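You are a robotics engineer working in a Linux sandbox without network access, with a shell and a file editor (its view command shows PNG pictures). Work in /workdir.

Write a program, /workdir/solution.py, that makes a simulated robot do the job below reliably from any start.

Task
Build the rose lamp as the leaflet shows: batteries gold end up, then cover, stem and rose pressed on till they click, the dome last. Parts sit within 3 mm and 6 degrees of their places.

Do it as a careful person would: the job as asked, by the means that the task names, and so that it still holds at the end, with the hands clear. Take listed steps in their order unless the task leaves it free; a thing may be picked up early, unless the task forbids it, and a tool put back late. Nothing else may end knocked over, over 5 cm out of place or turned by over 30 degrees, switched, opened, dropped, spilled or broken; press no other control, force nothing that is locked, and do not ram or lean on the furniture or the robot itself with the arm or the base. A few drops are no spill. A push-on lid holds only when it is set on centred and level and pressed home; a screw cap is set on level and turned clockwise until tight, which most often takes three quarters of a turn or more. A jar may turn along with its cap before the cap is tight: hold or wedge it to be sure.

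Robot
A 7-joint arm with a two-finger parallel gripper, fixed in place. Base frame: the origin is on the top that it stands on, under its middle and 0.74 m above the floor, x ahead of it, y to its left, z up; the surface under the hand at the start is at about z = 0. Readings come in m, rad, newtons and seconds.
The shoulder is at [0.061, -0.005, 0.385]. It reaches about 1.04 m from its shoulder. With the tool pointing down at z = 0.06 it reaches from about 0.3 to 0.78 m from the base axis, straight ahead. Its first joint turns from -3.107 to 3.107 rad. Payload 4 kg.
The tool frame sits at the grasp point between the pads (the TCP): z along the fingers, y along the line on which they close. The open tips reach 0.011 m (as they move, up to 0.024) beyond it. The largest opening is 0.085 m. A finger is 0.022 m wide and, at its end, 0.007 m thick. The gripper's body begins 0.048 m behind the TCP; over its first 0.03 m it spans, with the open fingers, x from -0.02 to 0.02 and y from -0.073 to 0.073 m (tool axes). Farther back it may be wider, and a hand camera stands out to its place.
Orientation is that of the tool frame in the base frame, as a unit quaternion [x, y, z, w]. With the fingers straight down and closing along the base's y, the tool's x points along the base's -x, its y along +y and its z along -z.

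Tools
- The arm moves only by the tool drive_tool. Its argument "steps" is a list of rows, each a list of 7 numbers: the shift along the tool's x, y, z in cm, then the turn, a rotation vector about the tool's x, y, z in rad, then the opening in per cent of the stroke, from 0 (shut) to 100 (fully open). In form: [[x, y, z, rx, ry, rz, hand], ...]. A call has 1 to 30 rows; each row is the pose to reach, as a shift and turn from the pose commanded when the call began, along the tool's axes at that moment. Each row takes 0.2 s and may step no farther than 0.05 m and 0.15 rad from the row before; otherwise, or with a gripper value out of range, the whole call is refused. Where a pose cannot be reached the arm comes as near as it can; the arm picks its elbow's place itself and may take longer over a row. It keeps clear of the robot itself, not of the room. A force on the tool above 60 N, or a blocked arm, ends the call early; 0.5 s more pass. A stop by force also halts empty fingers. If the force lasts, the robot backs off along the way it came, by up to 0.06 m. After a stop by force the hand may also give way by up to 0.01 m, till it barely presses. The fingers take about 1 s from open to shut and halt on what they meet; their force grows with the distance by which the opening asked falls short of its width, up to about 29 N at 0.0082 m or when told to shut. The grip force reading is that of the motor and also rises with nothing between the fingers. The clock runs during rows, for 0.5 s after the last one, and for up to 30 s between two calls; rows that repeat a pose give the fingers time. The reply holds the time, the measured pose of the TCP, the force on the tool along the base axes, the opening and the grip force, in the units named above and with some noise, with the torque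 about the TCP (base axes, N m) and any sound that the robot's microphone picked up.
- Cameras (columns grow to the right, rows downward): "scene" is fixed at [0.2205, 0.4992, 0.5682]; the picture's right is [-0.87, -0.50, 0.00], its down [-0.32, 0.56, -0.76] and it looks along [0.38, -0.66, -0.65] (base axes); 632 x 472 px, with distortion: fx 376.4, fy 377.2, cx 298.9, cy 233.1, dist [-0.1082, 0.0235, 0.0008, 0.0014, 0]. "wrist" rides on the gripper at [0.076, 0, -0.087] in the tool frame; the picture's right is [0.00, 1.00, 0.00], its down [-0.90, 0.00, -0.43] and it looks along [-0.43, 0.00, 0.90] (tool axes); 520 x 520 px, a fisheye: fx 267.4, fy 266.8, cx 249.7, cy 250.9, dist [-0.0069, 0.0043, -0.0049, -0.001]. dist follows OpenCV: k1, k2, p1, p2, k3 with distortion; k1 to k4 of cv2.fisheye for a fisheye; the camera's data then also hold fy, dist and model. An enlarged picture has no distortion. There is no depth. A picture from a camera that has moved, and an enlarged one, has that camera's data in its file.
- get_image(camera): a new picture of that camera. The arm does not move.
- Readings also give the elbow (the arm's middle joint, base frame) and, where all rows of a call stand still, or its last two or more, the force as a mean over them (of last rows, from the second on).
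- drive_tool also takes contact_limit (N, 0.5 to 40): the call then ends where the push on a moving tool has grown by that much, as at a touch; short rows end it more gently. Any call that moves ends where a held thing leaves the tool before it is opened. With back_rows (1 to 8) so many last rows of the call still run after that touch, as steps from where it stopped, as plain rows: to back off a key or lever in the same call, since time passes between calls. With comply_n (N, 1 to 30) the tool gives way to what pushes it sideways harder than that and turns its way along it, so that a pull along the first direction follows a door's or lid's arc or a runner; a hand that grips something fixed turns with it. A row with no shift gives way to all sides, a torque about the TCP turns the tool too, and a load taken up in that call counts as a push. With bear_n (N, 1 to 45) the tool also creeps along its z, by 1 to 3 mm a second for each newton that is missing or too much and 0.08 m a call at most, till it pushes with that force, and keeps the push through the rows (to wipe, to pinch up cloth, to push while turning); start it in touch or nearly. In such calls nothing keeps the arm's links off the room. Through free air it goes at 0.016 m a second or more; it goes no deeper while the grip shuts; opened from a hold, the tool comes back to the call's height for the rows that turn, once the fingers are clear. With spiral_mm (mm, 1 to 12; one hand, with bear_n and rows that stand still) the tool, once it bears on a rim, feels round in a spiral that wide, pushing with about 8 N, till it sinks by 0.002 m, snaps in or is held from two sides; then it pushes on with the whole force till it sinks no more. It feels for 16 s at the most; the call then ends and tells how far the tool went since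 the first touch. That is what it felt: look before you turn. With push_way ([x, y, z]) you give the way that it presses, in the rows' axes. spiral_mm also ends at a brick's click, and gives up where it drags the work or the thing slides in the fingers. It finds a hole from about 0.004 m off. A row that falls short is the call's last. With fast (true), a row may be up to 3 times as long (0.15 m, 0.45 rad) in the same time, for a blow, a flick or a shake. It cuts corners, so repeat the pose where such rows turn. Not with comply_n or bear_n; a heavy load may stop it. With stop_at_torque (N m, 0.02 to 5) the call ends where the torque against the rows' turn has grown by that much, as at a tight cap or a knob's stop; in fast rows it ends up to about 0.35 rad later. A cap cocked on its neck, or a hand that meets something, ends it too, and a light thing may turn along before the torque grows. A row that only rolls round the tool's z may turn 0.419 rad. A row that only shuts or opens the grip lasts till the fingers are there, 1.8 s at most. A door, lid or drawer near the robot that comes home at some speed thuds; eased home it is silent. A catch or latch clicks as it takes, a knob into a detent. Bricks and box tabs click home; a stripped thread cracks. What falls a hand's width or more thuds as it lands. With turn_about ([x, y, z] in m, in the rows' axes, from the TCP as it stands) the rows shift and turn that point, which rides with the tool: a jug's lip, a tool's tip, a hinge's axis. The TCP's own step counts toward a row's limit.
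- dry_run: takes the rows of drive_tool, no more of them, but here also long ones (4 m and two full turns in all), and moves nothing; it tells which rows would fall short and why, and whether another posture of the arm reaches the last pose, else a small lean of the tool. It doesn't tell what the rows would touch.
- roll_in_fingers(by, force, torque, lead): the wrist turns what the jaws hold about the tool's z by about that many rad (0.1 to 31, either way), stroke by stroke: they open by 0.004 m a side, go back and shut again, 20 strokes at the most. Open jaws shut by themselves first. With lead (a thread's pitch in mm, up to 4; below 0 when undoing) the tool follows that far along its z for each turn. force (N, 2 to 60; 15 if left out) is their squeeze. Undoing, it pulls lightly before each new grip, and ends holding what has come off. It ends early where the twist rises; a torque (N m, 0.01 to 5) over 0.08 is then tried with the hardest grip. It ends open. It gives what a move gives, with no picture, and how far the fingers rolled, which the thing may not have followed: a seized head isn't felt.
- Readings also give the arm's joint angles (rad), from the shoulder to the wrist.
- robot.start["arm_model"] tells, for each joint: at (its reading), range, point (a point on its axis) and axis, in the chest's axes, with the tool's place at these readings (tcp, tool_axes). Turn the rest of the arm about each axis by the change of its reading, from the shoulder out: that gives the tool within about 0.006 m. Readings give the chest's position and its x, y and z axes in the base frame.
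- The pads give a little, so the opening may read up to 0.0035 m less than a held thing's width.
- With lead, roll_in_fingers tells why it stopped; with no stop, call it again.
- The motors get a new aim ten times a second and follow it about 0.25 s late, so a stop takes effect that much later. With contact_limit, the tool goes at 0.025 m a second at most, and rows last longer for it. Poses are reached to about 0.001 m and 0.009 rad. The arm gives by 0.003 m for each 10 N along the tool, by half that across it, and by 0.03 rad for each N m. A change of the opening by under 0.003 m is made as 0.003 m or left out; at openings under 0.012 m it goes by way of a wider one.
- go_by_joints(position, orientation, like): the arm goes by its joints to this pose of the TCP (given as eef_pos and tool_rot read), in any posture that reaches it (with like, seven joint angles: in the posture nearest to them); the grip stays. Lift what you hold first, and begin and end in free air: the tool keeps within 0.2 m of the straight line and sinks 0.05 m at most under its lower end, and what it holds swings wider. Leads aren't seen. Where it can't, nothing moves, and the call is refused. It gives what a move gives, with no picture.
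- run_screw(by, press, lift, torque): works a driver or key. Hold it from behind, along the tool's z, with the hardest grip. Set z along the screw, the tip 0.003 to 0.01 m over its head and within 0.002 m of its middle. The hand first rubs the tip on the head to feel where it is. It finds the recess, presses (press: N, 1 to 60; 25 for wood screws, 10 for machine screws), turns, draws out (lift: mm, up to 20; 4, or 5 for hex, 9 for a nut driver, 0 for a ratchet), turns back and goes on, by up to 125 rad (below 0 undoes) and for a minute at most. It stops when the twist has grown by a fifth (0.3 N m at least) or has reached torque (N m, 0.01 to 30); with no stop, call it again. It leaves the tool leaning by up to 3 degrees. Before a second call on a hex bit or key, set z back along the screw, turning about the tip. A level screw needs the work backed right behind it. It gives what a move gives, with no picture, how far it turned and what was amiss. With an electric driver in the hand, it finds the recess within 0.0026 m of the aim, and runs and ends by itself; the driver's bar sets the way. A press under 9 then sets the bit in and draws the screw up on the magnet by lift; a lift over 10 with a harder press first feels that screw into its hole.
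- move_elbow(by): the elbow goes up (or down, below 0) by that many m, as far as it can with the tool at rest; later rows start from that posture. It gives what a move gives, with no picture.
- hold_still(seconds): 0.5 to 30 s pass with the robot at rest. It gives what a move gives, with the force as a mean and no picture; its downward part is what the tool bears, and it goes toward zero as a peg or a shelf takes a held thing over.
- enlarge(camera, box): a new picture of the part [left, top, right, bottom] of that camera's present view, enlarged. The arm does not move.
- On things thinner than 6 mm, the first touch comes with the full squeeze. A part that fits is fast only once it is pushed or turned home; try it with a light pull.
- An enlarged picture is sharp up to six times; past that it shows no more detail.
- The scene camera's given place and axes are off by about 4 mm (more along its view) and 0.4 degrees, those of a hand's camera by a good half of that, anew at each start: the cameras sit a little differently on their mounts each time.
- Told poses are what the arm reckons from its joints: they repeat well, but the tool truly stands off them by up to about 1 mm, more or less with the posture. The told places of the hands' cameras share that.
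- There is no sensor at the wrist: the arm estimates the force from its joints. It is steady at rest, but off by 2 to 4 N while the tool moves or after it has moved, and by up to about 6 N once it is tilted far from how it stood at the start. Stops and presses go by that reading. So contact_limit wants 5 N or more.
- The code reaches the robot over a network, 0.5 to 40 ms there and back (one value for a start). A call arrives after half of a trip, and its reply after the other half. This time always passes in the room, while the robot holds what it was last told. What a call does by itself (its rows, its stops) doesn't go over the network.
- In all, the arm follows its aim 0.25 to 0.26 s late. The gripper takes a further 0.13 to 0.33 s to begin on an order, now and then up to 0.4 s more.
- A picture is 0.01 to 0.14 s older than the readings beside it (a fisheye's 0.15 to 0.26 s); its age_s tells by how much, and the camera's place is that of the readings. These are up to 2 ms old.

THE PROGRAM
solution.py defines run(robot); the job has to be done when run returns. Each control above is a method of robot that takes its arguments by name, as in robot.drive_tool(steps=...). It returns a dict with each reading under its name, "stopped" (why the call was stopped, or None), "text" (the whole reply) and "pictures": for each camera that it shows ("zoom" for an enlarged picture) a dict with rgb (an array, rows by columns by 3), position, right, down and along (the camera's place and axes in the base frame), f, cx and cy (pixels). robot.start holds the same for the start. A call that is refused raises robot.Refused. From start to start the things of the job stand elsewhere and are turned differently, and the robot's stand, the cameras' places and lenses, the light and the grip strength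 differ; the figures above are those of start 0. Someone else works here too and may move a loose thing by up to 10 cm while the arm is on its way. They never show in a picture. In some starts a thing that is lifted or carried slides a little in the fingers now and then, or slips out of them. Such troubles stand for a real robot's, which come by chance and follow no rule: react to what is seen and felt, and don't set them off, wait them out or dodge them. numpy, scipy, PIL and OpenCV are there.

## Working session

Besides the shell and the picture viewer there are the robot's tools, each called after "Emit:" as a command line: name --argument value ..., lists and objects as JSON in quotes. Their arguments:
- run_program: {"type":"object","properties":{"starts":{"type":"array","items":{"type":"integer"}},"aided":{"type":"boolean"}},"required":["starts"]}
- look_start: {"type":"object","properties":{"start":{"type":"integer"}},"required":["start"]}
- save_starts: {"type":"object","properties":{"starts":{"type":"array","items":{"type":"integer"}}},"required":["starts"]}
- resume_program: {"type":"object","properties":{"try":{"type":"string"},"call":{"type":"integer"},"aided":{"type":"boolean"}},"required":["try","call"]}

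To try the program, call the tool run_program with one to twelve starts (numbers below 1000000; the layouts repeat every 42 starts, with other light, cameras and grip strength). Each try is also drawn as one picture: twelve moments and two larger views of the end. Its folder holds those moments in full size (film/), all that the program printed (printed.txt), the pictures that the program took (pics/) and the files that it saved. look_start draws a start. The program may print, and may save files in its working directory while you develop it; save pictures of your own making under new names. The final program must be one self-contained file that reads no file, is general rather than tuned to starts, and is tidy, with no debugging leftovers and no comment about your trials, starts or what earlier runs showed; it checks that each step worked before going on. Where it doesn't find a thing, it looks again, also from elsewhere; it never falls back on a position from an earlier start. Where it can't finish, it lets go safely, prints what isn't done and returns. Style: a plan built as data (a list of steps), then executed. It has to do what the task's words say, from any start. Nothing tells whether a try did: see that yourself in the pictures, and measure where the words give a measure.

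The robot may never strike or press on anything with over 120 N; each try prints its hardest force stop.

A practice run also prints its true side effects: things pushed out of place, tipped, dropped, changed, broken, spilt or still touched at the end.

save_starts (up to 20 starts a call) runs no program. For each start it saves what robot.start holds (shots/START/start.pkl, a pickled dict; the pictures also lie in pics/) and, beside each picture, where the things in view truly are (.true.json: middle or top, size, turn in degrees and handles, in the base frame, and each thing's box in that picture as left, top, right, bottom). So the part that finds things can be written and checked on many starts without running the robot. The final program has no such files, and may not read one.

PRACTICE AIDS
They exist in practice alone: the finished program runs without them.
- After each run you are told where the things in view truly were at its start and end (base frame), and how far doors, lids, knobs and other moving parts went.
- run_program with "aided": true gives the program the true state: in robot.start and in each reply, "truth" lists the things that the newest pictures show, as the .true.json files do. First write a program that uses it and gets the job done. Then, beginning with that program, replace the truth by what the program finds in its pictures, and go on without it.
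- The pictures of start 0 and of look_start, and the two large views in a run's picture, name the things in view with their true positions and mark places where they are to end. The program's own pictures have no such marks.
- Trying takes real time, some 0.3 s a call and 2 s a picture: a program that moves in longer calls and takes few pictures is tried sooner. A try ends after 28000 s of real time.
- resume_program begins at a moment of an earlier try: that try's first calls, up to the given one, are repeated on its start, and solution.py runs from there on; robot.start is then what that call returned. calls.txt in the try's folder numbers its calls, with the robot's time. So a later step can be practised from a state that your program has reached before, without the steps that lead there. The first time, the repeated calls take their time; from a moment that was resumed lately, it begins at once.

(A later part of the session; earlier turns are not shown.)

View /workdir/runs/053_start353/film.png

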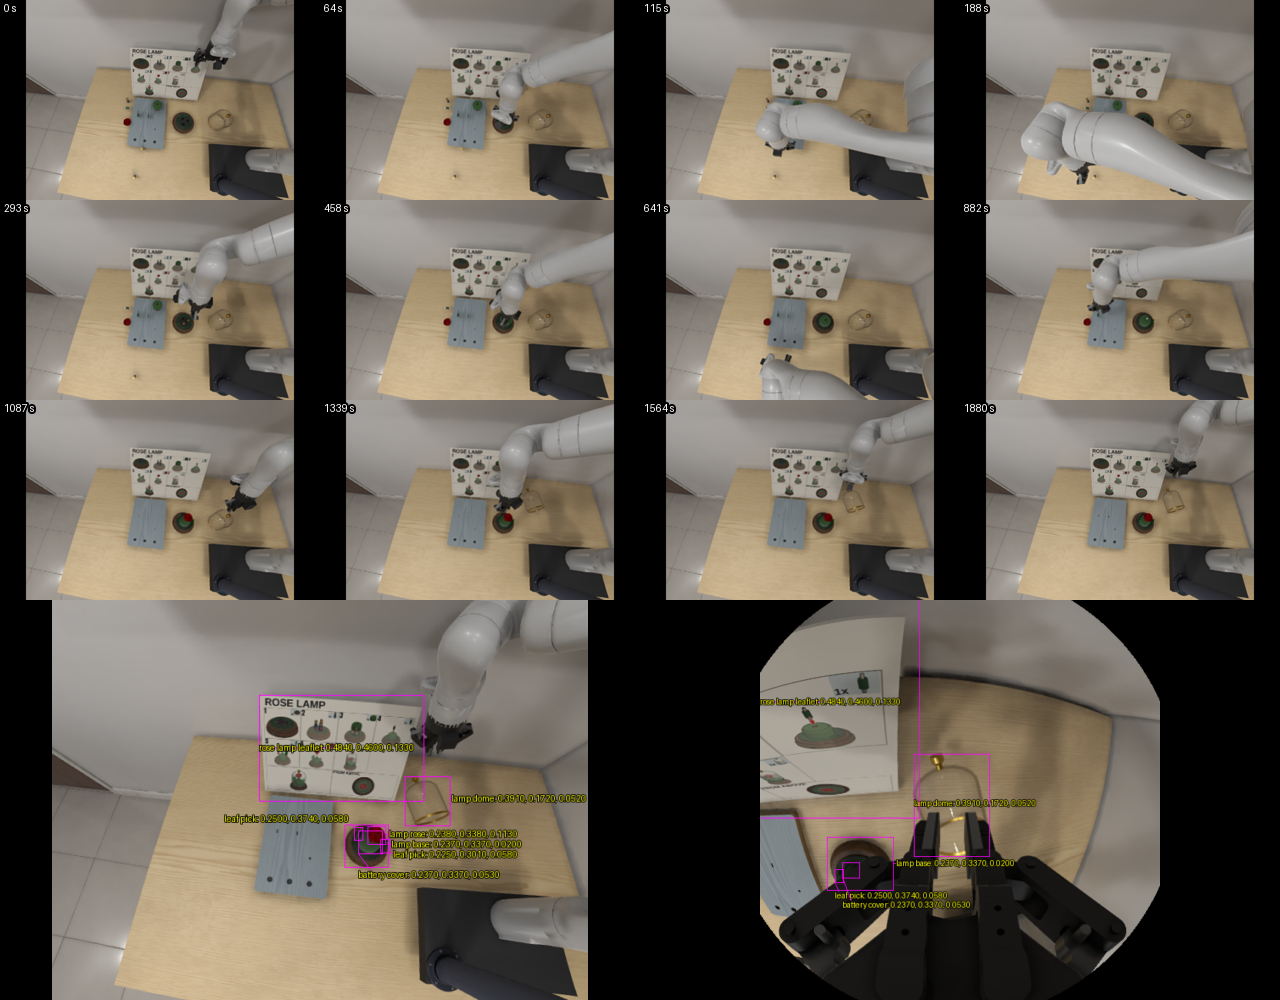

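```bash
cd /workdir; ls runs/053_start353; grep -n -i -E "left the tool|thud|heard|snap|click" runs/053_start353/calls.txt | cut -c1-260 | tail -20; head -c 1200 runs/053_start353/calls.txt; ls runs/053_start353/pics | wc -l; cat dev/pics.py; cat dev/rp.py; cat dev/hooks.py
```

```text
calls.txt
film
film.png
pics
printed.txt
solution.py
1 3.4 s drive_tool
2 4.1 s drive_tool
3 4.1 s get_image
4 6.5 s drive_tool
5 7.2 s drive_tool
6 7.2 s get_image
7 9.1 s drive_tool
8 10.6 s go_by_joints
9 11.7 s drive_tool
10 12.4 s drive_tool
11 12.4 s get_image
12 16.9 s drive_tool
13 17.6 s drive_tool
14 17.6 s get_image
15 20.4 s drive_tool
16 21.4 s drive_tool
17 22.2 s drive_tool
18 22.2 s get_image
19 24.9 s drive_tool
20 25.6 s drive_tool
21 25.6 s get_image
22 29.0 s drive_tool
23 29.7 s drive_tool
24 29.7 s get_image
25 52.4 s drive_tool
26 53.1 s drive_tool
27 53.2 s enlarge
28 56.9 s drive_tool
29 58.5 s go_by_joints
30 60.7 s drive_tool
31 62.3 s go_by_joints
32 63.4 s drive_tool
33 64.1 s drive_tool
34 64.2 s enlarge
35 67.7 s drive_tool
36 69.4 s go_by_joints
37 72.3 s drive_tool
38 74.0 s go_by_joints
39 76.4 s drive_tool
40 77.1 s drive_tool
41 77.1 s enlarge
42 82.3 s drive_tool
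43 83.5 s go_by_joints
44 85.1 s drive_tool
45 85.8 s drive_tool
46 85.8 s enlarge
47 103.2 s drive_tool
48 103.9 s drive_tool
49 103.9 s enlarge
50 109.4 s drive_tool
51 110.2 s drive_tool
52 110.2 s enlarge
53 115.3 s drive_tool
54 116.6 s drive_tool
55 117.3 s drive_tool
56 117.3 s enlarge
57 118.8 s drive_tool
58 119.7 s drive_tool
59506
# usage: pics.py run cols size p1 p2 a-b ...  (p = picture counter of log.txt)
import cv2,glob,numpy as np,sys
d=sorted(glob.glob(f'/workdir/runs/{sys.argv[1]}'))[-1]; cols,size=int(sys.argv[2]),int(sys.argv[3])
f=sorted(glob.glob(f'{d}/pics/*.png'),key=lambda x:int(x.split('/')[-1].split('_')[0]))[1:]
ks=[k for a in sys.argv[4:] for k in range(int(a.split('-')[0]),int(a.split('-')[-1])+1)]
ims=[]
for k in ks:
    i=cv2.imread(f[k]); s=size/max(i.shape[:2]); i=cv2.resize(i,None,fx=s,fy=s,interpolation=cv2.INTER_AREA)
    o=np.zeros((size,size,3),np.uint8); o[:i.shape[0],:i.shape[1]]=i[:size,:size]
    cv2.putText(o,'p%d '%k+f[k].split('/')[-1][:-4],(4,16),0,0.5,(0,255,255),1); ims.append(o)
while len(ims)%cols: ims.append(ims[0]*0)
cv2.imwrite('/workdir/tmp/a.png',np.vstack([np.hstack(ims[i:i+cols]) for i in range(0,len(ims),cols)]))
from load import *
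import time,re
g=src(); globals().update(g)
NAMES={'base':'lamp base','dome':'lamp dome','cover':'battery cover','rose':'lamp rose','leaf':'leaf pick','battery':'battery','stem':'light stem'}
class Run:
    def __init__(s,name):
        s.d=sorted(glob.glob(f'/workdir/runs/{name}'))[-1]; s.s=int(s.d.split('start')[1])
        s.f=sorted(glob.glob(f'{s.d}/pics/*.png'),key=lambda x:(int(x.split('/')[-1].split('_')[0]),x))[1:]
        s.mount=np.zeros(6); s.tint=None; s.tint=s.view(0).tint
    def data(s,k):
        j=json.load(open(s.f[k][:-4]+'.json')); j['rgb']=cv2.imread(s.f[k])[:,:,::-1].copy(); return j
    def view(s,k,op=0.016): return View(s.data(k),s.tint,s.mount,op)
    def whole(s,a,b): return [s.view(k) for k in range(a,min(b+1,len(s.f))) if 'wrist' in s.f[k]]
    def room(s):
        r=Room(Chain(start(s.s%42 if s.s%42<31 else 0))); vs=s.whole(1,3); r.table=find_table(vs); r.board=find_board(vs)[0]; r.leaflet=find_leaflet(vs,r.table,r.board)[0]; return r
def over(shape,pose,v,blockers=(),col=(0,255,255),im=None):
    im=v.rgb.copy() if im is None else im
    local,n,i,o=shape.outline(v,pose,blockers)
    for p in v.pixels(pose.at(local)): cv2.circle(im,(int(round(p[0]*16)),int(round(p[1]*16))),14,col,-1,cv2.LINE_AA,4)
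    return im
def crop(im,c,h):
    c=np.round(c).astype(int); return cv2.copyMakeBorder(im,h+600,h+600,h+600,h+600,0)[c[1]+600:c[1]+2*h+600,c[0]+600:c[0]+2*h+600]

# ---- development hooks
import time, traceback, pickle, os
np.set_printoptions(precision=1,suppress=True,linewidth=170)
NAMES={'base':'lamp base','dome':'lamp dome','cover':'battery cover','rose':'lamp rose','leaf':'leaf pick','battery':'battery','stem':'light stem'}
LOG=open('log.txt','w'); G={'truth':[],'n':0,'t0':time.time(),'pics':0}
def log(*a): print('[%d p%d %.0f/%.0fs]'%(G['n'],G['pics'],G.get('t',0),time.time()-G['t0']),*a,file=LOG,flush=True)
def err(th):
    c=[t for t in G['truth'] if t['name']==NAMES[th.name]]
    if not c: return ''
    t=min(c,key=lambda t:np.linalg.norm(th.centre-t['centre']))
    return 'err%s tilt %.0f/%s yaw %.0f/%s'%(1000*(th.centre-t['centre']),np.degrees(angle_between(th.pose.axis,UP)),t['tilt'],np.degrees(th.pose.yaw if abs(th.pose.axis[2])>.7 else np.arctan2(*th.pose.axis[1::-1])),t['yaw'])
class Spy:
    def __init__(s,r): s.r=r; s.start=r.start; s.Refused=r.Refused; G['truth']=r.start.get('truth',[])
    def __getattr__(s,n):
        f=getattr(s.r,n)
        def g(**k):
            r=f(**k); G['n']+=1; G['t']=r.get('t',G.get('t'))
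            if r.get('pictures'): G['pics']+=1
            if r.get('pictures') and 'truth' in r: G['truth']=r['truth']
            if 'elbow' in r and 'arm' in G:
                ch=G['arm'].chain; q=np.array(r['joint angles']); G['stray']=max(G.get('stray',0),ch.stray(q)*(G['n']>12)); R=G['room']
                if R.leaflet: G['gap']=min(G.get('gap',1),Solids(R.fixtures()[-1:]).gap(np.linspace(ch.elbow(q),ch.pose(q).p-ch.hand*ch.pose(q).axis,9)).min())
            o={a:b for a,b in k.items() if a not in('steps','push_way')}
            if n=='drive_tool' and (o or r['stopped'] or r.get('heard')):
                if 'contact_limit' not in o or r['stopped'] or r.get('heard'):
                    log('     ',n,o,'p',1000*np.array(r['eef_pos']),'F',r['contact_force'],'op %.1f'%(1000*r['opening']),(r['stopped'] or '').split(':',1)[-1].split(';')[0].replace('the force on the tool changed by as much as was asked','touch'),r.get('heard') or '')
            return r
        return g
def hook(cls,name,after=None,before=None):
    f=getattr(cls,name)
    def g(self,*a,**k):
        b=before(self,*a,**k) if before else None
        r=f(self,*a,**k)
        if after: after(self,r,b,*a,**k)
        return r
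    setattr(cls,name,g)
_fit=fit_outline
def fit_outline(shape,pose,views,*a,**k):
    p,s=_fit(shape,pose,views,*a,**k); G['share']=s; G['fit']=(pose,p); G.setdefault('fits',[]).append((G['pics'],[n for n in KIT if KIT[n].shape is shape],pose.p,pose.R,p.p,p.R,s,len(views),views[0].mount.copy())); return p,s
def st(s,room): return 'c%.1f lean %.0f roll %.0f ease %.2f op %.0f'%(s.cost,np.degrees(angle_between(s.tool.axis,-UP)),np.degrees(s.tool.R[2,1]),room.chain.ease(s.tool),1000*s.opening)
def moved(): a,b=G['fit']; return 'share %.2f moved %s rot %s'%(G['share'],1000*(b.p-a.p),np.degrees(turn_of(b.R@a.R.T)))
hook(Scout,'measure',lambda s,r,b,th: log('  measure',th.name,r,'floor',th.floor,'share %.2f'%G.get('share',0),err(th),1000*s.eye.mount if th.name=='base' else ''))
hook(Scout,'find_missing',lambda s,r,b,v: log('  found',len(v),[t.name+str(np.round(1000*t.centre).astype(int)) for t in s.room.things if t not in b],'missing',[n for n in KIT if s.room.missing(n)]),lambda s,v:list(s.room.things))
hook(Scout,'place_board',lambda s,r,b,v: log('  board',len(v),moved()))
hook(Scout,'find_fixtures',lambda s,r,b: log('fixtures',1000*s.room.board.p,np.degrees(s.room.board.yaw),1000*(s.room.board.inv()@s.room.leaflet).p))
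hook(Builder,'pick',lambda s,r,b,th,m: log('  picked: last look',moved(),'op %.1f'%(1000*s.arm.opening),'g',s.arm.now['grip_force']),lambda s,th,m: log('  pick',th.name,'w%.0f'%(1000*m.grasp.width),st(m.stance,s.room),'to',1000*m.end.p))
hook(Builder,'check_hold',lambda s,r,b: log('   hold share %.2f'%G['fits'][b[1]][6],'best %.2f'%max(f[6] for f in G['fits'][b[1]:]),'moved',1000*(s.room.grasp.tool.inv().p-b[0].p),'rot',np.degrees(turn_of(s.room.grasp.tool.inv().R@b[0].R.T)),err(s.room.held)),lambda s:(s.room.grasp.tool.inv(),len(G['fits'])))
hook(Builder,'line_up',lambda s,r,b,step,tool: (G.update(tool=r),log('   base',moved(),err(s.room.base))))
hook(Builder,'insert',lambda s,r,b,step,x: log('  inserted',s.arm.clicked,'left',1000*(s.arm.pose.p-G['tool'].p),'F',s.arm.now['contact_force']),lambda s,step,x: log('  insert',st(x,s.room)))
hook(Builder,'drag',lambda s,r,b,th,a,e: log('  dragged',1000*(s.arm.pose.p-e.p)),lambda s,th,a,e: log('  drag',th.name,1000*a.p,1000*(e.p-a.p)))
hook(Builder,'put_down',None,lambda s,m: log('  put down',st(m.stance,s.room),1000*m.end.p,m.end.axis))
hook(Builder,'inspect',lambda s,r,b,step,th,c=2: log('  seated %.1f %.1f %.1f'%(1000*r[0],1000*r[1],np.degrees(r[2])),'shares %.2f %.2f'%(G['fits'][-2][6],G['fits'][-1][6]),err(th)))

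hook(Builder,'perform',None,lambda s,step: log('STEP',step.title))
def true_of(th):
    c=[t for t in G['truth'] if t['name']==NAMES[th.name]]
    return min(c,key=lambda t:np.linalg.norm(th.centre-t['centre'])) if c else None
def side(s,r,b):
    th=s.room.held; t=true_of(th); T=s.arm.pose
    if t:
        d=1000*(np.array(t['centre'])-(T@s.first_hold).at([0,0,th.length/2]))@T.R; a=np.degrees(angle_between((T@s.first_hold).axis,UP))-t['tilt']
        if np.linalg.norm(d)>2.2 or abs(a)>2.5: log('   DRIFT',th.name,d,'%.0f'%a)
    if SIDE and th.misses<3:
        v=View(s.arm.robot.start['pictures']['scene']); k=G['pics']; c=v.pixels(th.pose.p); h=50
        c=np.clip(c,h,v.size-1-h); s.arm.robot.enlarge(camera='scene',box=[int(x) for x in (*(c-h),*(c+h))])
        G.setdefault('side',[]).append(dict(k=k,name=th.name,tool=(T.p,T.R),hold=(s.first_hold.p,s.first_hold.R),truth=t,mount=s.eye.mount.copy(),op=s.arm.opening,w=s.room.grasp.width,things=[(x.name,x.pose.p,x.pose.R) for x in s.room.things if x is not th]))
SIDE=False
hook(Builder,'check_hold',side)
hook(Arm,'__init__',lambda s,r,b,robot: G.update(arm=s))
hook(Room,'__init__',lambda s,r,b,c: G.update(room=s))
import sys, builtins
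def print(*a,**k):
    if 'file' not in k and sys.exc_info()[1]: log('TROUBLE',sys.exc_info()[1])
    if 'file' in k or not (str(a[0]).startswith('Done') or a[0] in G.setdefault('said',[])): builtins.print(*a,**k)
    if 'file' not in k: G.setdefault('said',[]).append(a[0])
_run=run
def run(robot):
    try: _run(Spy(robot))
    finally:
        log('end stray %.3f'%G.get('stray',0),'shelf %.3f'%G.get('gap',0)); pickle.dump(G.get('side'),open('side.pkl','wb')); pickle.dump(G.get('fits'),open('fits.pkl','wb'))
hook(Builder,'sound',lambda s,r,b,tool,a,d: (G.update(tool=r),log('   sounded %.1f'%(1000*(r.p-tool.p)[2]))))
```

```bash
cd /workdir; cat src/h_plan.py
```

```text
# ---------------------------------------------------------------- choosing grasps

Grasp = namedtuple("Grasp", "tool width cost")  # the tool's pose in the part's axes
Stance = namedtuple("Stance", "cost tool opening")  # the tool's pose in the room, and how far the fingers may open
Move = namedtuple("Move", "cost grasp stance end")  # with the stance that comes next, and the part's pose at the end
HOP = 0.04  # the hand comes down on a stance, and leaves it, from this height


@lru_cache(maxsize=None)
def grasps_of(name):
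    """All the ways to hold a kind of part."""
    grasps = []
    for grip in KIT[name].grips:
        width, depth = grip.width / 1000, grip.depth / 1000
        if grip.turn is None:
            for share, aside, side in product((1, 0.5), (0, 0.005, -0.005), (1, -1)):
                R = np.column_stack([[0, side, 0], [0, 0, side], [1, 0, 0]])
                place = [share * depth - tip_reach(width), aside, width / 2]
                grasps.append(Grasp(Pose(place, R), width, 1.8 - 0.4 * share + 20 * abs(aside)))
            continue
        span, window = np.array(grip.span) / 1000, np.array(grip.window) / 1000
        for pitch in rad([pitch for pitch in range(-170, 181, 10) if grip.pitches[0] <= abs(pitch) <= grip.pitches[1]]):
            R = aim(0, pitch)
            tip = span.mean() * UP + 0.009 * R[:, 2]
            rise, side = PAD * abs(np.sin(pitch)), np.sign(pitch)
            tip[2] = np.clip(tip[2], window[0] + rise, max(window[0] + rise, window[1] - rise))
            if abs(np.sin(pitch)) > 0.49:
                tip[0] = side * min(side * tip[0], depth - PAD * abs(np.cos(pitch)))
            x, _, z = ((np.linspace(*span, 40)[:, None] * UP - tip) @ R).T
            touch = np.mean((np.abs(x) < PAD) & (z < 0) & (z > -0.036)) * np.ptp(span)
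            if touch > min(0.006, 1.5 * depth):
                tool = Pose([0, 0, 0], rot_z(rad(grip.turn))) @ Pose(tip - tip_reach(width) * R[:, 2], R)
                grasps.append(Grasp(tool, width, 0.002 / min(touch, 0.012) + 0.3 * max(0, 4.5 - grip.depth)))
    return grasps


class Planner:
    """Finds the grasp and the arm's stances to move one part from a pose to another.
    It may reckon without another part, and with some slack where the fingers could brush past things."""

    def __init__(self, room, thing, without=None, slack=0.0):
        self.room, self.thing, self.slack = room, thing, slack
        self.obstacles = Solids(room.solids(thing, without))
        self.reachable, self.best = {}, {}

    def options(self, grasp, pose):
        """The tool poses within reach that have this grasp on the part, each with a cost, cheapest first."""
        if (grasp, pose) not in self.reachable:
            if self.thing.name == "leaf":
                turns = turns_about_z(2)
            else:
                count = 24 if abs(pose.axis[2]) > 0.9 else 72
                turns = rot_z(np.arctan2(pose.R[2, 1], pose.R[2, 0])) @ turns_about_z(count)
            turned = pose.R @ turns
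            pitch, roll, down = (turned[:, 2] @ grasp.tool.R).T
            # A level hand doesn't see the base under it: the fingers hide it, or the camera is right beside it.
            blind = (np.abs(pitch) > 0.9) & (self.room.from_base(pose.p) < 0.05)
            options = []
            for k in np.flatnonzero((np.abs(roll) < 0.3) & (down < 0.02) & ~blind):
                tool = Pose(pose.p, turned[k]) @ grasp.tool
                ease = self.room.chain.ease(tool)
                if ease > 0.1:
                    lean = angle_between(tool.axis, -UP)
                    cost = lean ** 2 + 2 * abs(roll[k]) + 2 * max(0, 0.3 - ease) + 0.15 * max(0, 1 - ease)
                    options.append((cost, tool))
            self.reachable[grasp, pose] = sorted(options, key=lambda option: option[0])
        return self.reachable[grasp, pose]

    def stance(self, grasp, pose):
        """The best of the options that keeps clear of all else, or None."""
        if (grasp, pose) not in self.best:
            best = None
            for cost, tool in self.options(grasp, pose):
                if best and cost >= best.cost:
                    break
                cost += self.room.strain(self.obstacles, tool.raised(HOP))
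                if cost == np.inf or self.room.clearance(self.obstacles, tool, grasp.width) < -self.slack:
                    continue
                for spare, worry in ((0.016, 0.0), (0.007, 0.3)):
                    gap = min(self.room.clearance(self.obstacles, tool.raised(height), grasp.width + spare)
                              for height in (0.003, 0.02, HOP))
                    total = cost + worry + 1.5 * max(0, 1 - gap / 0.0045)
                    if gap > 0.001 - self.slack and (best is None or total < best.cost):
                        best = Stance(total, tool, grasp.width + spare)
                    if gap > 0.004:
                        break
            self.best[grasp, pose] = best
        return self.best[grasp, pose]

    def move(self, start, end, limit=np.inf):
        """The cheapest move between two poses of the part (from None: as it is held) that costs less than the limit."""
        grasps, poses = (grasps_of(self.thing.name), [start, end]) if start else ([self.room.grasp], [end])
        bounds = [(grasp.cost + sum(self.options(grasp, pose)[0][0] for pose in poses), grasp)
                  for grasp in grasps if all(self.options(grasp, pose) for pose in poses)]
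        best = None
        for bound, grasp in sorted(bounds, key=lambda pair: pair[0]):
            if bound < limit and all(self.stance(grasp, pose) for pose in poses):
                stances = [self.stance(grasp, pose) for pose in poses]
                cost = grasp.cost + sum(stance.cost for stance in stances)
                if cost < limit:
                    limit, best = cost, Move(cost, grasp, stances[0], end)
        return best

    def resting_poses(self):
        """Poses in which the part may be put down: on the free table or, for a leaf, back in the board."""
        room, thing = self.room, self.thing
        poses = [room.board @ slot for slot in room.slots if thing.name == "leaf"]
        others = [Solids(other.solids()) for other in room.things if other is not thing]
        poses = [pose for pose in poses if all(other.gap(pose.at(thing.points())).min() > 0.003 for other in others)]
        for spot, (tilt, foot, turn, steady) in product(room.free_spots(thing), thing.kind.rests):
            for yaw in np.arange(steady * (12 if tilt % 180 else 1)) * np.pi / 6:
                R = rot_z(yaw) @ rot_y(rad(tilt)) @ rot_z(rad(turn))
                poses.append(Pose(spot + foot / 1000 * UP - R[:, 2] * [1, 1, 0] * thing.length / 2, R))
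        return poses

    def next_move(self, seat):
        """Straight to the seat or, where there is none or that is too awkward, to a handy pose on the table."""
        start = None if self.thing is self.room.held else self.thing.pose
        if start and not any(self.stance(grasp, start) for grasp in grasps_of(self.thing.name)):
            return None
        best = seat and self.move(start, seat)
        limit = best.cost - 0.7 if best else np.inf
        if limit < 1.8:
            return best
        for rest in self.resting_poses():
            first = self.move(start, rest, limit)
            if first:
                second = seat and self.move(rest, seat, limit - first.cost)
                total = first.cost + (second.cost if second else 20 + 5 * angle_between(rest.axis, UP))
                if total < limit:
                    best, limit = first, total
        return best

    def ways_out(self):
        """Level shifts that take the part out into the open without running it into anything, the best first."""
        room, thing = self.room, self.thing
        points = thing.pose.at(thing.points())
        flat = points * [1, 1, 0] + (thing.floor + 0.003) * UP
        under = flat.mean(axis=0, keepdims=True) - 0.004 * UP
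        beside = Solids([s for s in room.solids(thing)[1:] if Solids([s]).gap(under)[0] > 0])
        least, ways = self.obstacles.gap(points).min() - 0.001, []
        for heading, length in product(np.arange(16) * np.pi / 8, (0.03, 0.06, 0.09)):
            shift = length * level(heading)
            free = all(self.obstacles.gap(points + share * shift).min() > least for share in np.linspace(0, 1, 10))
            if free and room.on_table(thing.centre + shift):
                rolls = np.linalg.norm(np.cross(thing.pose.axis, level(heading)))
                far = np.linalg.norm((thing.centre + shift - room.chain.shoulder)[:2])
                tried = sum(angle_between(shift, other) < 0.6 for other in room.drags)
                cost = (0.2 * length + 0.02 * rolls + 0.1 * abs(far - 0.52) + 0.03 * tried
                        - min(beside.gap(flat + shift).min(), 0.04))
                ways.append((cost, len(ways), shift))
        return [shift for _, _, shift in sorted(ways)]

    def drag(self):
        """The two tool poses between which the shut fingertips, resting on the part, draw it out, or None."""
        room, thing = self.room, self.thing
        points = thing.pose.at(thing.points())
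        top = points[np.linalg.norm((points - thing.middle)[:, :2], axis=1) < 0.013, 2].max()
        tools = []
        for lean, turn in product((0, 0.2, -0.2, 0.4, -0.4), np.arange(8) * np.pi / 4):
            R = rot_z(room.chain.inward(thing.middle)) @ rot_y(lean) @ aim(turn)
            tools.append(Pose(thing.middle * [1, 1, 0] + (top + PAD * abs(lean)) * UP - tip_reach(0) * R[:, 2], R))
        for shift, tool in product(self.ways_out(), tools):
            way = [tool.moved(share * shift + height * UP) for share in (0, 0.5, 1) for height in (0, HOP)]
            if all(room.chain.ease(pose) > 0.1 and room.clearance(self.obstacles, pose, 0.0) > 0 for pose in way):
                return tool, tool.moved(shift)
        return None
```

```bash
cd /workdir; cat src/e_kit.py; cat src/g_room.py
```

```text
# ---------------------------------------------------------------- the kit (shapes in mm, from each part's foot)

FELT, DECK, BOARD_TOP = 0.034, 0.040, 0.018
BOARD = np.array([0.1, 0.145, 0.0])  # half its size
BOARD_SHAPE = Shape(*[(colour, skin((-0.1, 0.1, -0.145, 0.145, z), (-0.1, 0.1, -0.145, 0.145, BOARD_TOP), 0.025), 0)
                      for colour, z in (("plywood", 0.0), ("board", BOARD_TOP))])
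WELLS = [0.0175 * level(rad(t)) for t in (90, 210, 330)]
SLOTS = [np.array([x, 0.0, 0.0]) for x in (-0.038, 0.038)]

# colours: those that it is found by; the first of them lies round the height `middle`
# bulk:    blocks (half x, half y, from z, to z) and cylinders (radius, from z, to z) that enclose it
# rests:   each way that it can rest: the tilt, the height of its foot, the turn about its own axis
#          and whether it is steady enough to be put down so
# sockets: the depth of the holes that take it, by the height of their rims
Kind = namedtuple("Kind", "count shape colours middle bulk rests sockets grips")
Rest = namedtuple("Rest", "tilt foot turn steady", defaults=[0, True])

# The pads close on a `width` and should touch between the heights `span`. Their tips stay within the
# heights `window` and, coming from the side, pass the axis by `depth` at most. `turn` (degrees about
# the axis) is the closing line's; None closes on the two ends. The fingers' angle to the axis lies in `pitches`.
Grip = namedtuple("Grip", "width span window depth turn pitches", defaults=[0, (0, 180)])

KIT = {
    "base": Kind(
        1, Shape(barrel("brown", (62, 0), (63, 3), (63, 10), (58, 25.5)), barrel("brown", (47.5, 25.5), (47.5, 34)),
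                 disc("green", 47.5, 34), barrel("hole", (26.2, 34), (26.2, 40)), disc("grey", 26.2, 40),
                 *[disc("hole", 7.4, 40.01, 1, 1000 * well[:2]) for well in WELLS],
                 *[block("hole", (1000 * x - 1.6, -5, 34.01), (1000 * x + 1.6, 5, 34.01), 1) for x, _, _ in SLOTS]),
        ("green", "brown"), 34, [(63, 0, 27), (47.5, 27, 34), (26.2, 34, 40)], [Rest(0, 0)], {}, []),
    "dome": Kind(
        1, Shape(barrel("glass", (51.2, 6), (51.2, 85), (50.3, 92.9), (47.6, 99.9), (43.1, 106), (37.1, 111.3),
                        (29.6, 115.6), (21, 118.7), (11.2, 120.7)), barrel("", (55, -3), (55, 7)),
                 barrel("brass", (52, 0), (52, 4)), disc("mouth", 49.5, 4), disc("mouth", 49.5, -0.01, -1),
                 barrel("gold", (5.9, 121), (4.5, 130)), barrel("gold", (8, 130), (10, 132), (10, 141), (8, 143))),
        ("gold",), 134, [(52, 0, 100), (42, 100, 115), (25, 115, 121), (10, 121, 143)],
        [Rest(0, 0), Rest(90, 52, steady=False), Rest(121, 90, steady=False)], {},
        [Grip(20, (131, 142), (125, 200), 20, 0, (0, 90))]),
    "cover": Kind(
        1, Shape(barrel("green", (29.3, 0), (29.3, 26.8), (27.7, 30.6), (24.8, 34), (14, 36.3)),
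                 disc("gold", 5.4, 36.4), disc("dark", 26.8, -0.01, -1)),
        ("green", "gold", "dark"), 18, [(30, 0, 37)], [Rest(0, 0), Rest(90, 30), Rest(180, 37)], {},
        [Grip(60, (8, 28), (10, 30), 20)]),
    "rose": Kind(
        1, Shape(barrel("green", (9, 0), (9, 11)), disc("hole", 2.7, -0.01, -1),
                 barrel("red", (9, 11), (14.5, 13.5), (19.5, 19.5), (21.8, 30), (11, 37), (3, 38))),
        ("red", "green"), 26, [(9, 0, 11), (21.5, 11, 40)],
        [Rest(0, 0), Rest(59, 7.7), Rest(83, 17.5), Rest(128, 35), Rest(180, 40)], {},
        [Grip(43, (22, 34), (17, 38), 18)]),
    "leaf": Kind(
        2, Shape(sheet("green", [(7.2, 22.8), (10.3, 26.6), (14.2, 31.8), (17.3, 37.8), (19.4, 44.3), (20.1, 50.8),
                                 (19.5, 57.8), (17.7, 64.6), (13.6, 72), (6.8, 67.1), (2.4, 61.3), (0, 57.1)]),
                 block("green", (-2, -7, 12), (2, 7, 26)), block("green", (-1.3, -4.6, 0), (1.3, 4.6, 12))),
        ("green",), 43, [(2, 7, 0, 26), (3, 20, 26, 62), (3, 17, 62, 72)],
        [Rest(90, 2), Rest(72, 4.6, 90), Rest(0, 0, steady=False)], {BOARD_TOP: 12, FELT: 12},
        [Grip(2, (52, 62), (52, 200), 20, 90), Grip(40, (44, 56), (25, 200), 1.7, 0, (0, 60)),
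         Grip(14, (13, 22), (-9, 22), 1.7, 0, (70, 180))]),
    "battery": Kind(
        3, Shape(barrel("navy", (6.5, 0), (7, 0.6), (7, 33)), barrel("gold", (7, 33), (7, 48.6)),
                 disc("shine", 6.95, 48.6), barrel("steel", (2.6, 49), (2.6, 50.4))),
        ("gold", "navy"), 41, [(7, 0, 50.5)], [Rest(0, 0), Rest(90, 7), Rest(180, 50.5)], {BOARD_TOP: 14, DECK: 34},
        [Grip(14, (37, 49), (37, 200), 5.5), Grip(14, (12, 44), (12, 48), 5.5), Grip(50.5, None, None, 5.5, None)]),
    "stem": Kind(
        1, Shape(barrel("steel", (2.3, 0), (2.9, 0.8), (2.9, 11)), barrel("green", (6, 11), (6, 31), (5.5, 33)),
                 barrel("white", (2.5, 33), (2.5, 42.6), (1.5, 43.8))),
        ("green",), 22, [(3, 0, 11), (6, 11, 33), (2.5, 33, 44)],
        [Rest(90, 6), Rest(0, 0, steady=False), Rest(180, 44, steady=False)], {BOARD_TOP: 11},
        [Grip(12, (16, 32), (17, 200), 4.5), Grip(12, (14, 32), (13.5, 200), 4.5), Grip(12, (14, 32), (13.5, 200), 2.5),
         Grip(44, None, None, 4.5, None)]),
}


class Thing:
    """A part of the kit, its pose and the height of what it rests on."""

    def __init__(self, name, pose, floor=0.0):
        self.name, self.kind, self.pose, self.floor = name, KIT[name], pose, floor
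        self.seat = None  # its pose on the base, once it is fitted
        self.views = []  # the close pictures that its pose was measured in
        self.misses = 0  # how often it was reached for in vain

    @property
    def middle(self):
        return self.pose.at([0, 0, self.kind.middle / 1000])

    @property
    def length(self):
        return self.kind.bulk[-1][-1] / 1000

    @property
    def centre(self):
        return self.pose.at([0, 0, self.length / 2])

    @property
    def lies(self):
        return abs(self.pose.axis[2]) < 0.7

    @property
    def toppled(self):
        return self.name == "dome" and self.lies

    @property
    def radius(self):
        """That of a ball round its centre that holds it."""
        return np.hypot(self.length / 2, max(max(piece[:-2]) for piece in self.kind.bulk) / 1000)

    def blocks(self):
        for *half, low, high in self.kind.bulk:
            yield (np.array([-half[0], -half[-1], low]) / 1000, np.array([half[0], half[-1], high]) / 1000,
                   len(half) == 1)

    def solids(self):
        return [solid(self.pose, *piece) for piece in self.blocks()]

    def points(self):
        """Points on its bulk, in its own axes."""
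        return np.vstack([skin((-x, x, -y, y, low[2]), (-x, x, -y, y, z), 0.012, rounded)
                          for low, (x, y, z), rounded in self.blocks()])


# ---------------------------------------------------------------- the room and the ways through it

# The table stands in a corner of the room, under a shelf. In the leaflet's axes:
CORNER = np.array([0.75, 0.18])
SHELF = np.array([0.0, -0.02, 0.7])  # its lower front edge


class Room:
    """What is known to stand where."""

    def __init__(self, chain):
        self.chain = chain
        self.board = self.leaflet = self.table = None
        self.things = []
        self.held = self.grasp = None
        self.slots = []  # the poses on the board in which leaves have stood
        self.dead_ends = []  # places that the wrist did not get to
        self.drags = []  # the shifts by which parts were drawn along

    @property
    def base(self):
        return next((thing for thing in self.things if thing.name == "base"), None)

    @property
    def covered(self):
        return any(thing.name == "cover" for thing in self.fitted())

    def loose(self, name):
        return [thing for thing in self.things if thing.name == name and thing.seat is None]

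    def fitted(self):
        return [thing for thing in self.things if thing.seat is not None]

    def missing(self, name):
        return KIT[name].count - sum(thing.name == name for thing in self.things)

    def set_base(self, pose):
        self.base.pose = pose
        for thing in self.fitted():
            thing.pose = pose @ thing.seat

    def fixtures(self):
        """The table; the robot's plate, mast and trunk; the board; the leaflet, the walls and the shelf."""
        trunk = Pose(self.chain.shoulder * [1, 1, 0])
        solids = [solid(ORIGIN, (-3, -3, -1), (3, 3, 0)), solid(ORIGIN, (-0.1, -0.14, 0), (0.13, 0.23, 0.11)),
                  solid(Pose([-0.05, 0.17, 0]), (-0.04, -0.04, 0), (0.04, 0.04, 2), True),
                  solid(trunk, (-0.07, -0.07, 0), (0.07, 0.07, 0.45), True),
                  solid(self.board, -BOARD, BOARD + BOARD_TOP * UP)]
        if self.leaflet:
            slope = self.leaflet @ Pose([0, 0, 0], spin([rad(55), 0, 0]))
            shelf = np.vstack([solid(self.leaflet @ Pose(SHELF, spin([turn, 0, 0])), (-3, 0, -3), (3, 3, 3))
                               for turn in rad([0, 45, 90])])[[0, 1, 4, 7]]
            solids += [solid(slope, (-0.235, -0.01, -0.3), (0.235, 0.335, 0.004)),
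                       solid(self.leaflet, (CORNER[0], -3, -1), (3, 3, 2)),
                       solid(self.leaflet, (-3, CORNER[1], -1), (3, 3, 2)), shelf]
        return solids

    def solids(self, *without):
        standing = [thing for thing in self.things if thing not in (self.held, *without)]
        return self.fixtures() + [s for thing in standing for s in thing.solids()]

    def screens(self, thing):
        """The solids that may hide a thing."""
        return self.solids(thing, *[other for other in self.things if other.name == "dome"])[4:]

    def load(self):
        """Points on what is held, in the tool's axes. A leaf may have slid on without showing it."""
        if self.held is None:
            return None
        points = self.held.points()
        return self.grasp.tool.inv().at(np.vstack([points, points - 0.01 * UP]) if self.held.name == "leaf" else points)

    def from_base(self, spot):
        return np.linalg.norm((spot - self.base.pose.p)[:2]) if self.base else np.inf

    def may_rest(self, spot, floor):
        """Whether there is something of this height under a spot."""
        if np.hypot(spot[0], spot[1]) > 1.05:
            return False
        if self.leaflet:
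            x, y, _ = self.leaflet.inv().at(spot)
            if y > (0.002 if abs(x) < 0.23 else 0.19):
                return False
        if floor in (FELT, DECK):
            return self.from_base(spot) < 0.028 if floor == DECK else 0.024 < self.from_base(spot) < 0.055
        beyond = np.max(np.abs(self.board.inv().at(spot)[:2]) - BOARD[:2])
        return beyond < 0.005 if floor == BOARD_TOP else beyond > 0

    def on_table(self, spot):
        return self.table[np.linalg.norm((GRID - spot)[..., :2], axis=2) < 0.03].all()

    def arm_room(self, obstacles, tool):
        """The room to spare round the forearm. It is below 0 where the arm doesn't reach."""
        if self.chain.joints(tool) is None:
            return -1.0
        return np.min(obstacles.gap(self.chain.forearm(tool)) - np.linspace(0.08, 0.055, 9))

    def strain(self, obstacles, tool):
        """A cost for working from a pose where the forearm has little room, or which it did not get to before."""
        spare = self.arm_room(obstacles, tool)
        if spare < 0.01:
            return np.inf
        wrist = self.chain.forearm(tool)[-1]
        return 25 * max(0, 0.04 - spare) + 3 * sum(np.linalg.norm(wrist - end) < 0.08 for end in self.dead_ends)

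    def clearance(self, obstacles, tool, opening, load=None):
        """The room to spare round the hand and round a load, given as points in the tool's axes.
        It is below 0 where the forearm has no room."""
        if self.arm_room(obstacles, tool) < 0:
            return -1.0
        points, needs = hand_points(round(opening, 3))
        gap = np.min(obstacles.gap(tool.at(points)) - needs)
        return gap if load is None else min(gap, obstacles.gap(tool.at(load)).min())

    def leeway(self, path):
        """How far the elbow may stray along a path without coming near the shelf."""
        elbows = [self.chain.elbow(q) for q in map(self.chain.joints, path) if q is not None]
        gap = SHELF[1] - max((self.leaflet.inv().at(elbow)[1] for elbow in elbows), default=0)
        return np.clip(gap - 0.1, 0.025, 0.07)

    def ascent(self, pose, height, stride=0.02):
        """Poses that lead up to a height: drawn toward the arm's base where its reach runs out,
        and turned where its last joint does."""
        path = [pose]
        for step in line(pose, pose.raised(height - pose.p[2]), stride) if height > pose.p[2] else []:
            pose = pose.raised(step.p[2] - pose.p[2])
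            while self.chain.stretch(pose) > 0.986:
                pose = pose.moved(0.002 * level(self.chain.inward(pose.p)))
            roll, stop = self.chain.joints(pose)[6], self.chain.high[6] - 0.06
            pose = pose.turned(roll - np.clip(roll, -stop, stop))
            path.append(pose)
        return path

    def hop(self, start, end, opening, lowest):
        """Poses that lead up, across at the lowest height that is clear, and down again."""
        obstacles, load = Solids(self.solids()), self.load()
        least = min(0, self.arm_room(obstacles, start)) - 0.01
        for height in np.arange(max(lowest, min(start.p[2], end.p[2])), 0.4, 0.015):
            up, down = self.ascent(start, height), self.ascent(end, height)[::-1]
            if any(self.arm_room(obstacles, pose) < least for pose in up + down):
                break
            across = self.chain.arc(up[-1], down[0])
            if across and all(self.clearance(obstacles, pose, opening, load) > 0.012
                              for pose in up[1:][-1:] + across[::-1]):
                return (up[1:] + up[-1:] if up[1:] else []) + across + down + down[1:][-1:]
        return None

    def route(self, start, end, opening, lowest=0.0):
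        """A clear way in one hop or else in two, by a place nearer to the arm's base. None where there is none."""
        path = self.hop(start, end, opening, lowest)
        across = not path and self.chain.arc(start, end)
        for pull, share, height in product((0.0, 0.08, 0.16, 0.24), (0.5, 0.2, 0.8), (0.22, 0.3)) if across else []:
            on_way = across[int(share * len(across))]
            via = on_way.raised(height - on_way.p[2]).moved(pull * level(self.chain.inward(on_way.p)))
            if self.chain.ease(via) > 0.1 and self.clearance(Solids(self.solids()), via, opening, self.load()) > 0.02:
                first = self.hop(start, via, opening, lowest)
                second = first and self.hop(via, end, opening, lowest)
                if second:
                    return first + second
        return path

    def viewpoints(self, point, distances, here, opening, sights=(), thing=None):
        """Tool poses from which the camera sees a point, the best first: near, and aslant, and from
        another side than the earlier sights, and not along a leaf's edge."""
        inward, now = self.chain.inward(point), self.chain.joints(here)
        obstacles, screens, load = Solids(self.solids()), Solids(self.screens(thing)), self.load()
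        options = []
        leans = [(0, lean, 0) for lean in (0, 0.35, 0.7, -0.17, -0.35)] + list(product((-0.3, 0.3), (0, -0.25), [0]))
        for distance, lean, turn in product(distances, leans, np.arange(-2.4, 2.5, 0.4)):
            R = rot_z(inward) @ spin(lean) @ aim(turn)
            tool = Pose(point - distance * R[:, 2], R)
            ease = self.chain.ease(tool)
            if ease > 0.15:
                eye = tool.at(CAMERA.p)
                sight = unit(point - eye)
                cost = (8 * distance + 0.5 * abs(lean[1]) + 2 * abs(lean[0]) + max(0, 0.5 - ease)
                        + 2 * max(0, 0.4 - angle_between(sight, -UP))
                        + 3 * sum(max(0, 0.75 - angle_between(sight, other)) for other in sights)
                        + (0 if now is None else 0.1 * np.abs(self.chain.joints(tool) - now).sum())
                        + 2 * screens.hide(eye, point[None] + 0.004 * UP)[0] + self.strain(obstacles, tool))
                if thing and thing.name == "leaf":
                    cost += 4 * max(0, 0.5 - abs(sight @ thing.pose.R[:, 0]))
                options.append((cost, len(options), tool))
        return (tool for cost, _, tool in sorted(options)
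                if cost < np.inf and self.clearance(obstacles, tool, opening, load) > 0.015)

    def table_spots(self, apart):
        """Spots all over the table, as far as the arm reaches."""
        inside = cv2.distanceTransform(self.table, cv2.DIST_L2, 3) * CELL > 0.05
        away = np.linalg.norm((GRID - self.chain.shoulder)[..., :2], axis=2)
        spots = spread(GRID[::4, ::4][(inside & (away > 0.3) & (away < 0.8))[::4, ::4]], apart)
        return sorted(spots, key=lambda spot: wrap(self.chain.inward(spot) + np.pi))

    def free_spots(self, thing):
        """Places on the bare table, easy to reach and with room round them, the handiest first."""
        inside = cv2.distanceTransform(self.table, cv2.DIST_L2, 3) * CELL
        spots, inside = GRID[::6, ::6].reshape(-1, 3), inside[::6, ::6].ravel()
        room = np.minimum(Solids(self.solids(thing)[1:]).gap(spots + 0.01 * UP), inside)
        if self.base and not self.base.views:  # it may have been moved
            room = np.minimum(room, np.linalg.norm(spots - self.base.pose.p, axis=1) - 0.13)
        cost = (4 * np.abs(np.linalg.norm((spots - self.chain.shoulder)[:, :2], axis=1) - 0.52)
                + np.linalg.norm(spots - thing.centre, axis=1) + 12 * np.maximum(0, 0.09 - room))
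        return spread([spots[k] for k in np.argsort(cost) if room[k] > thing.radius + 0.015][:80], 0.08)[:4]
```

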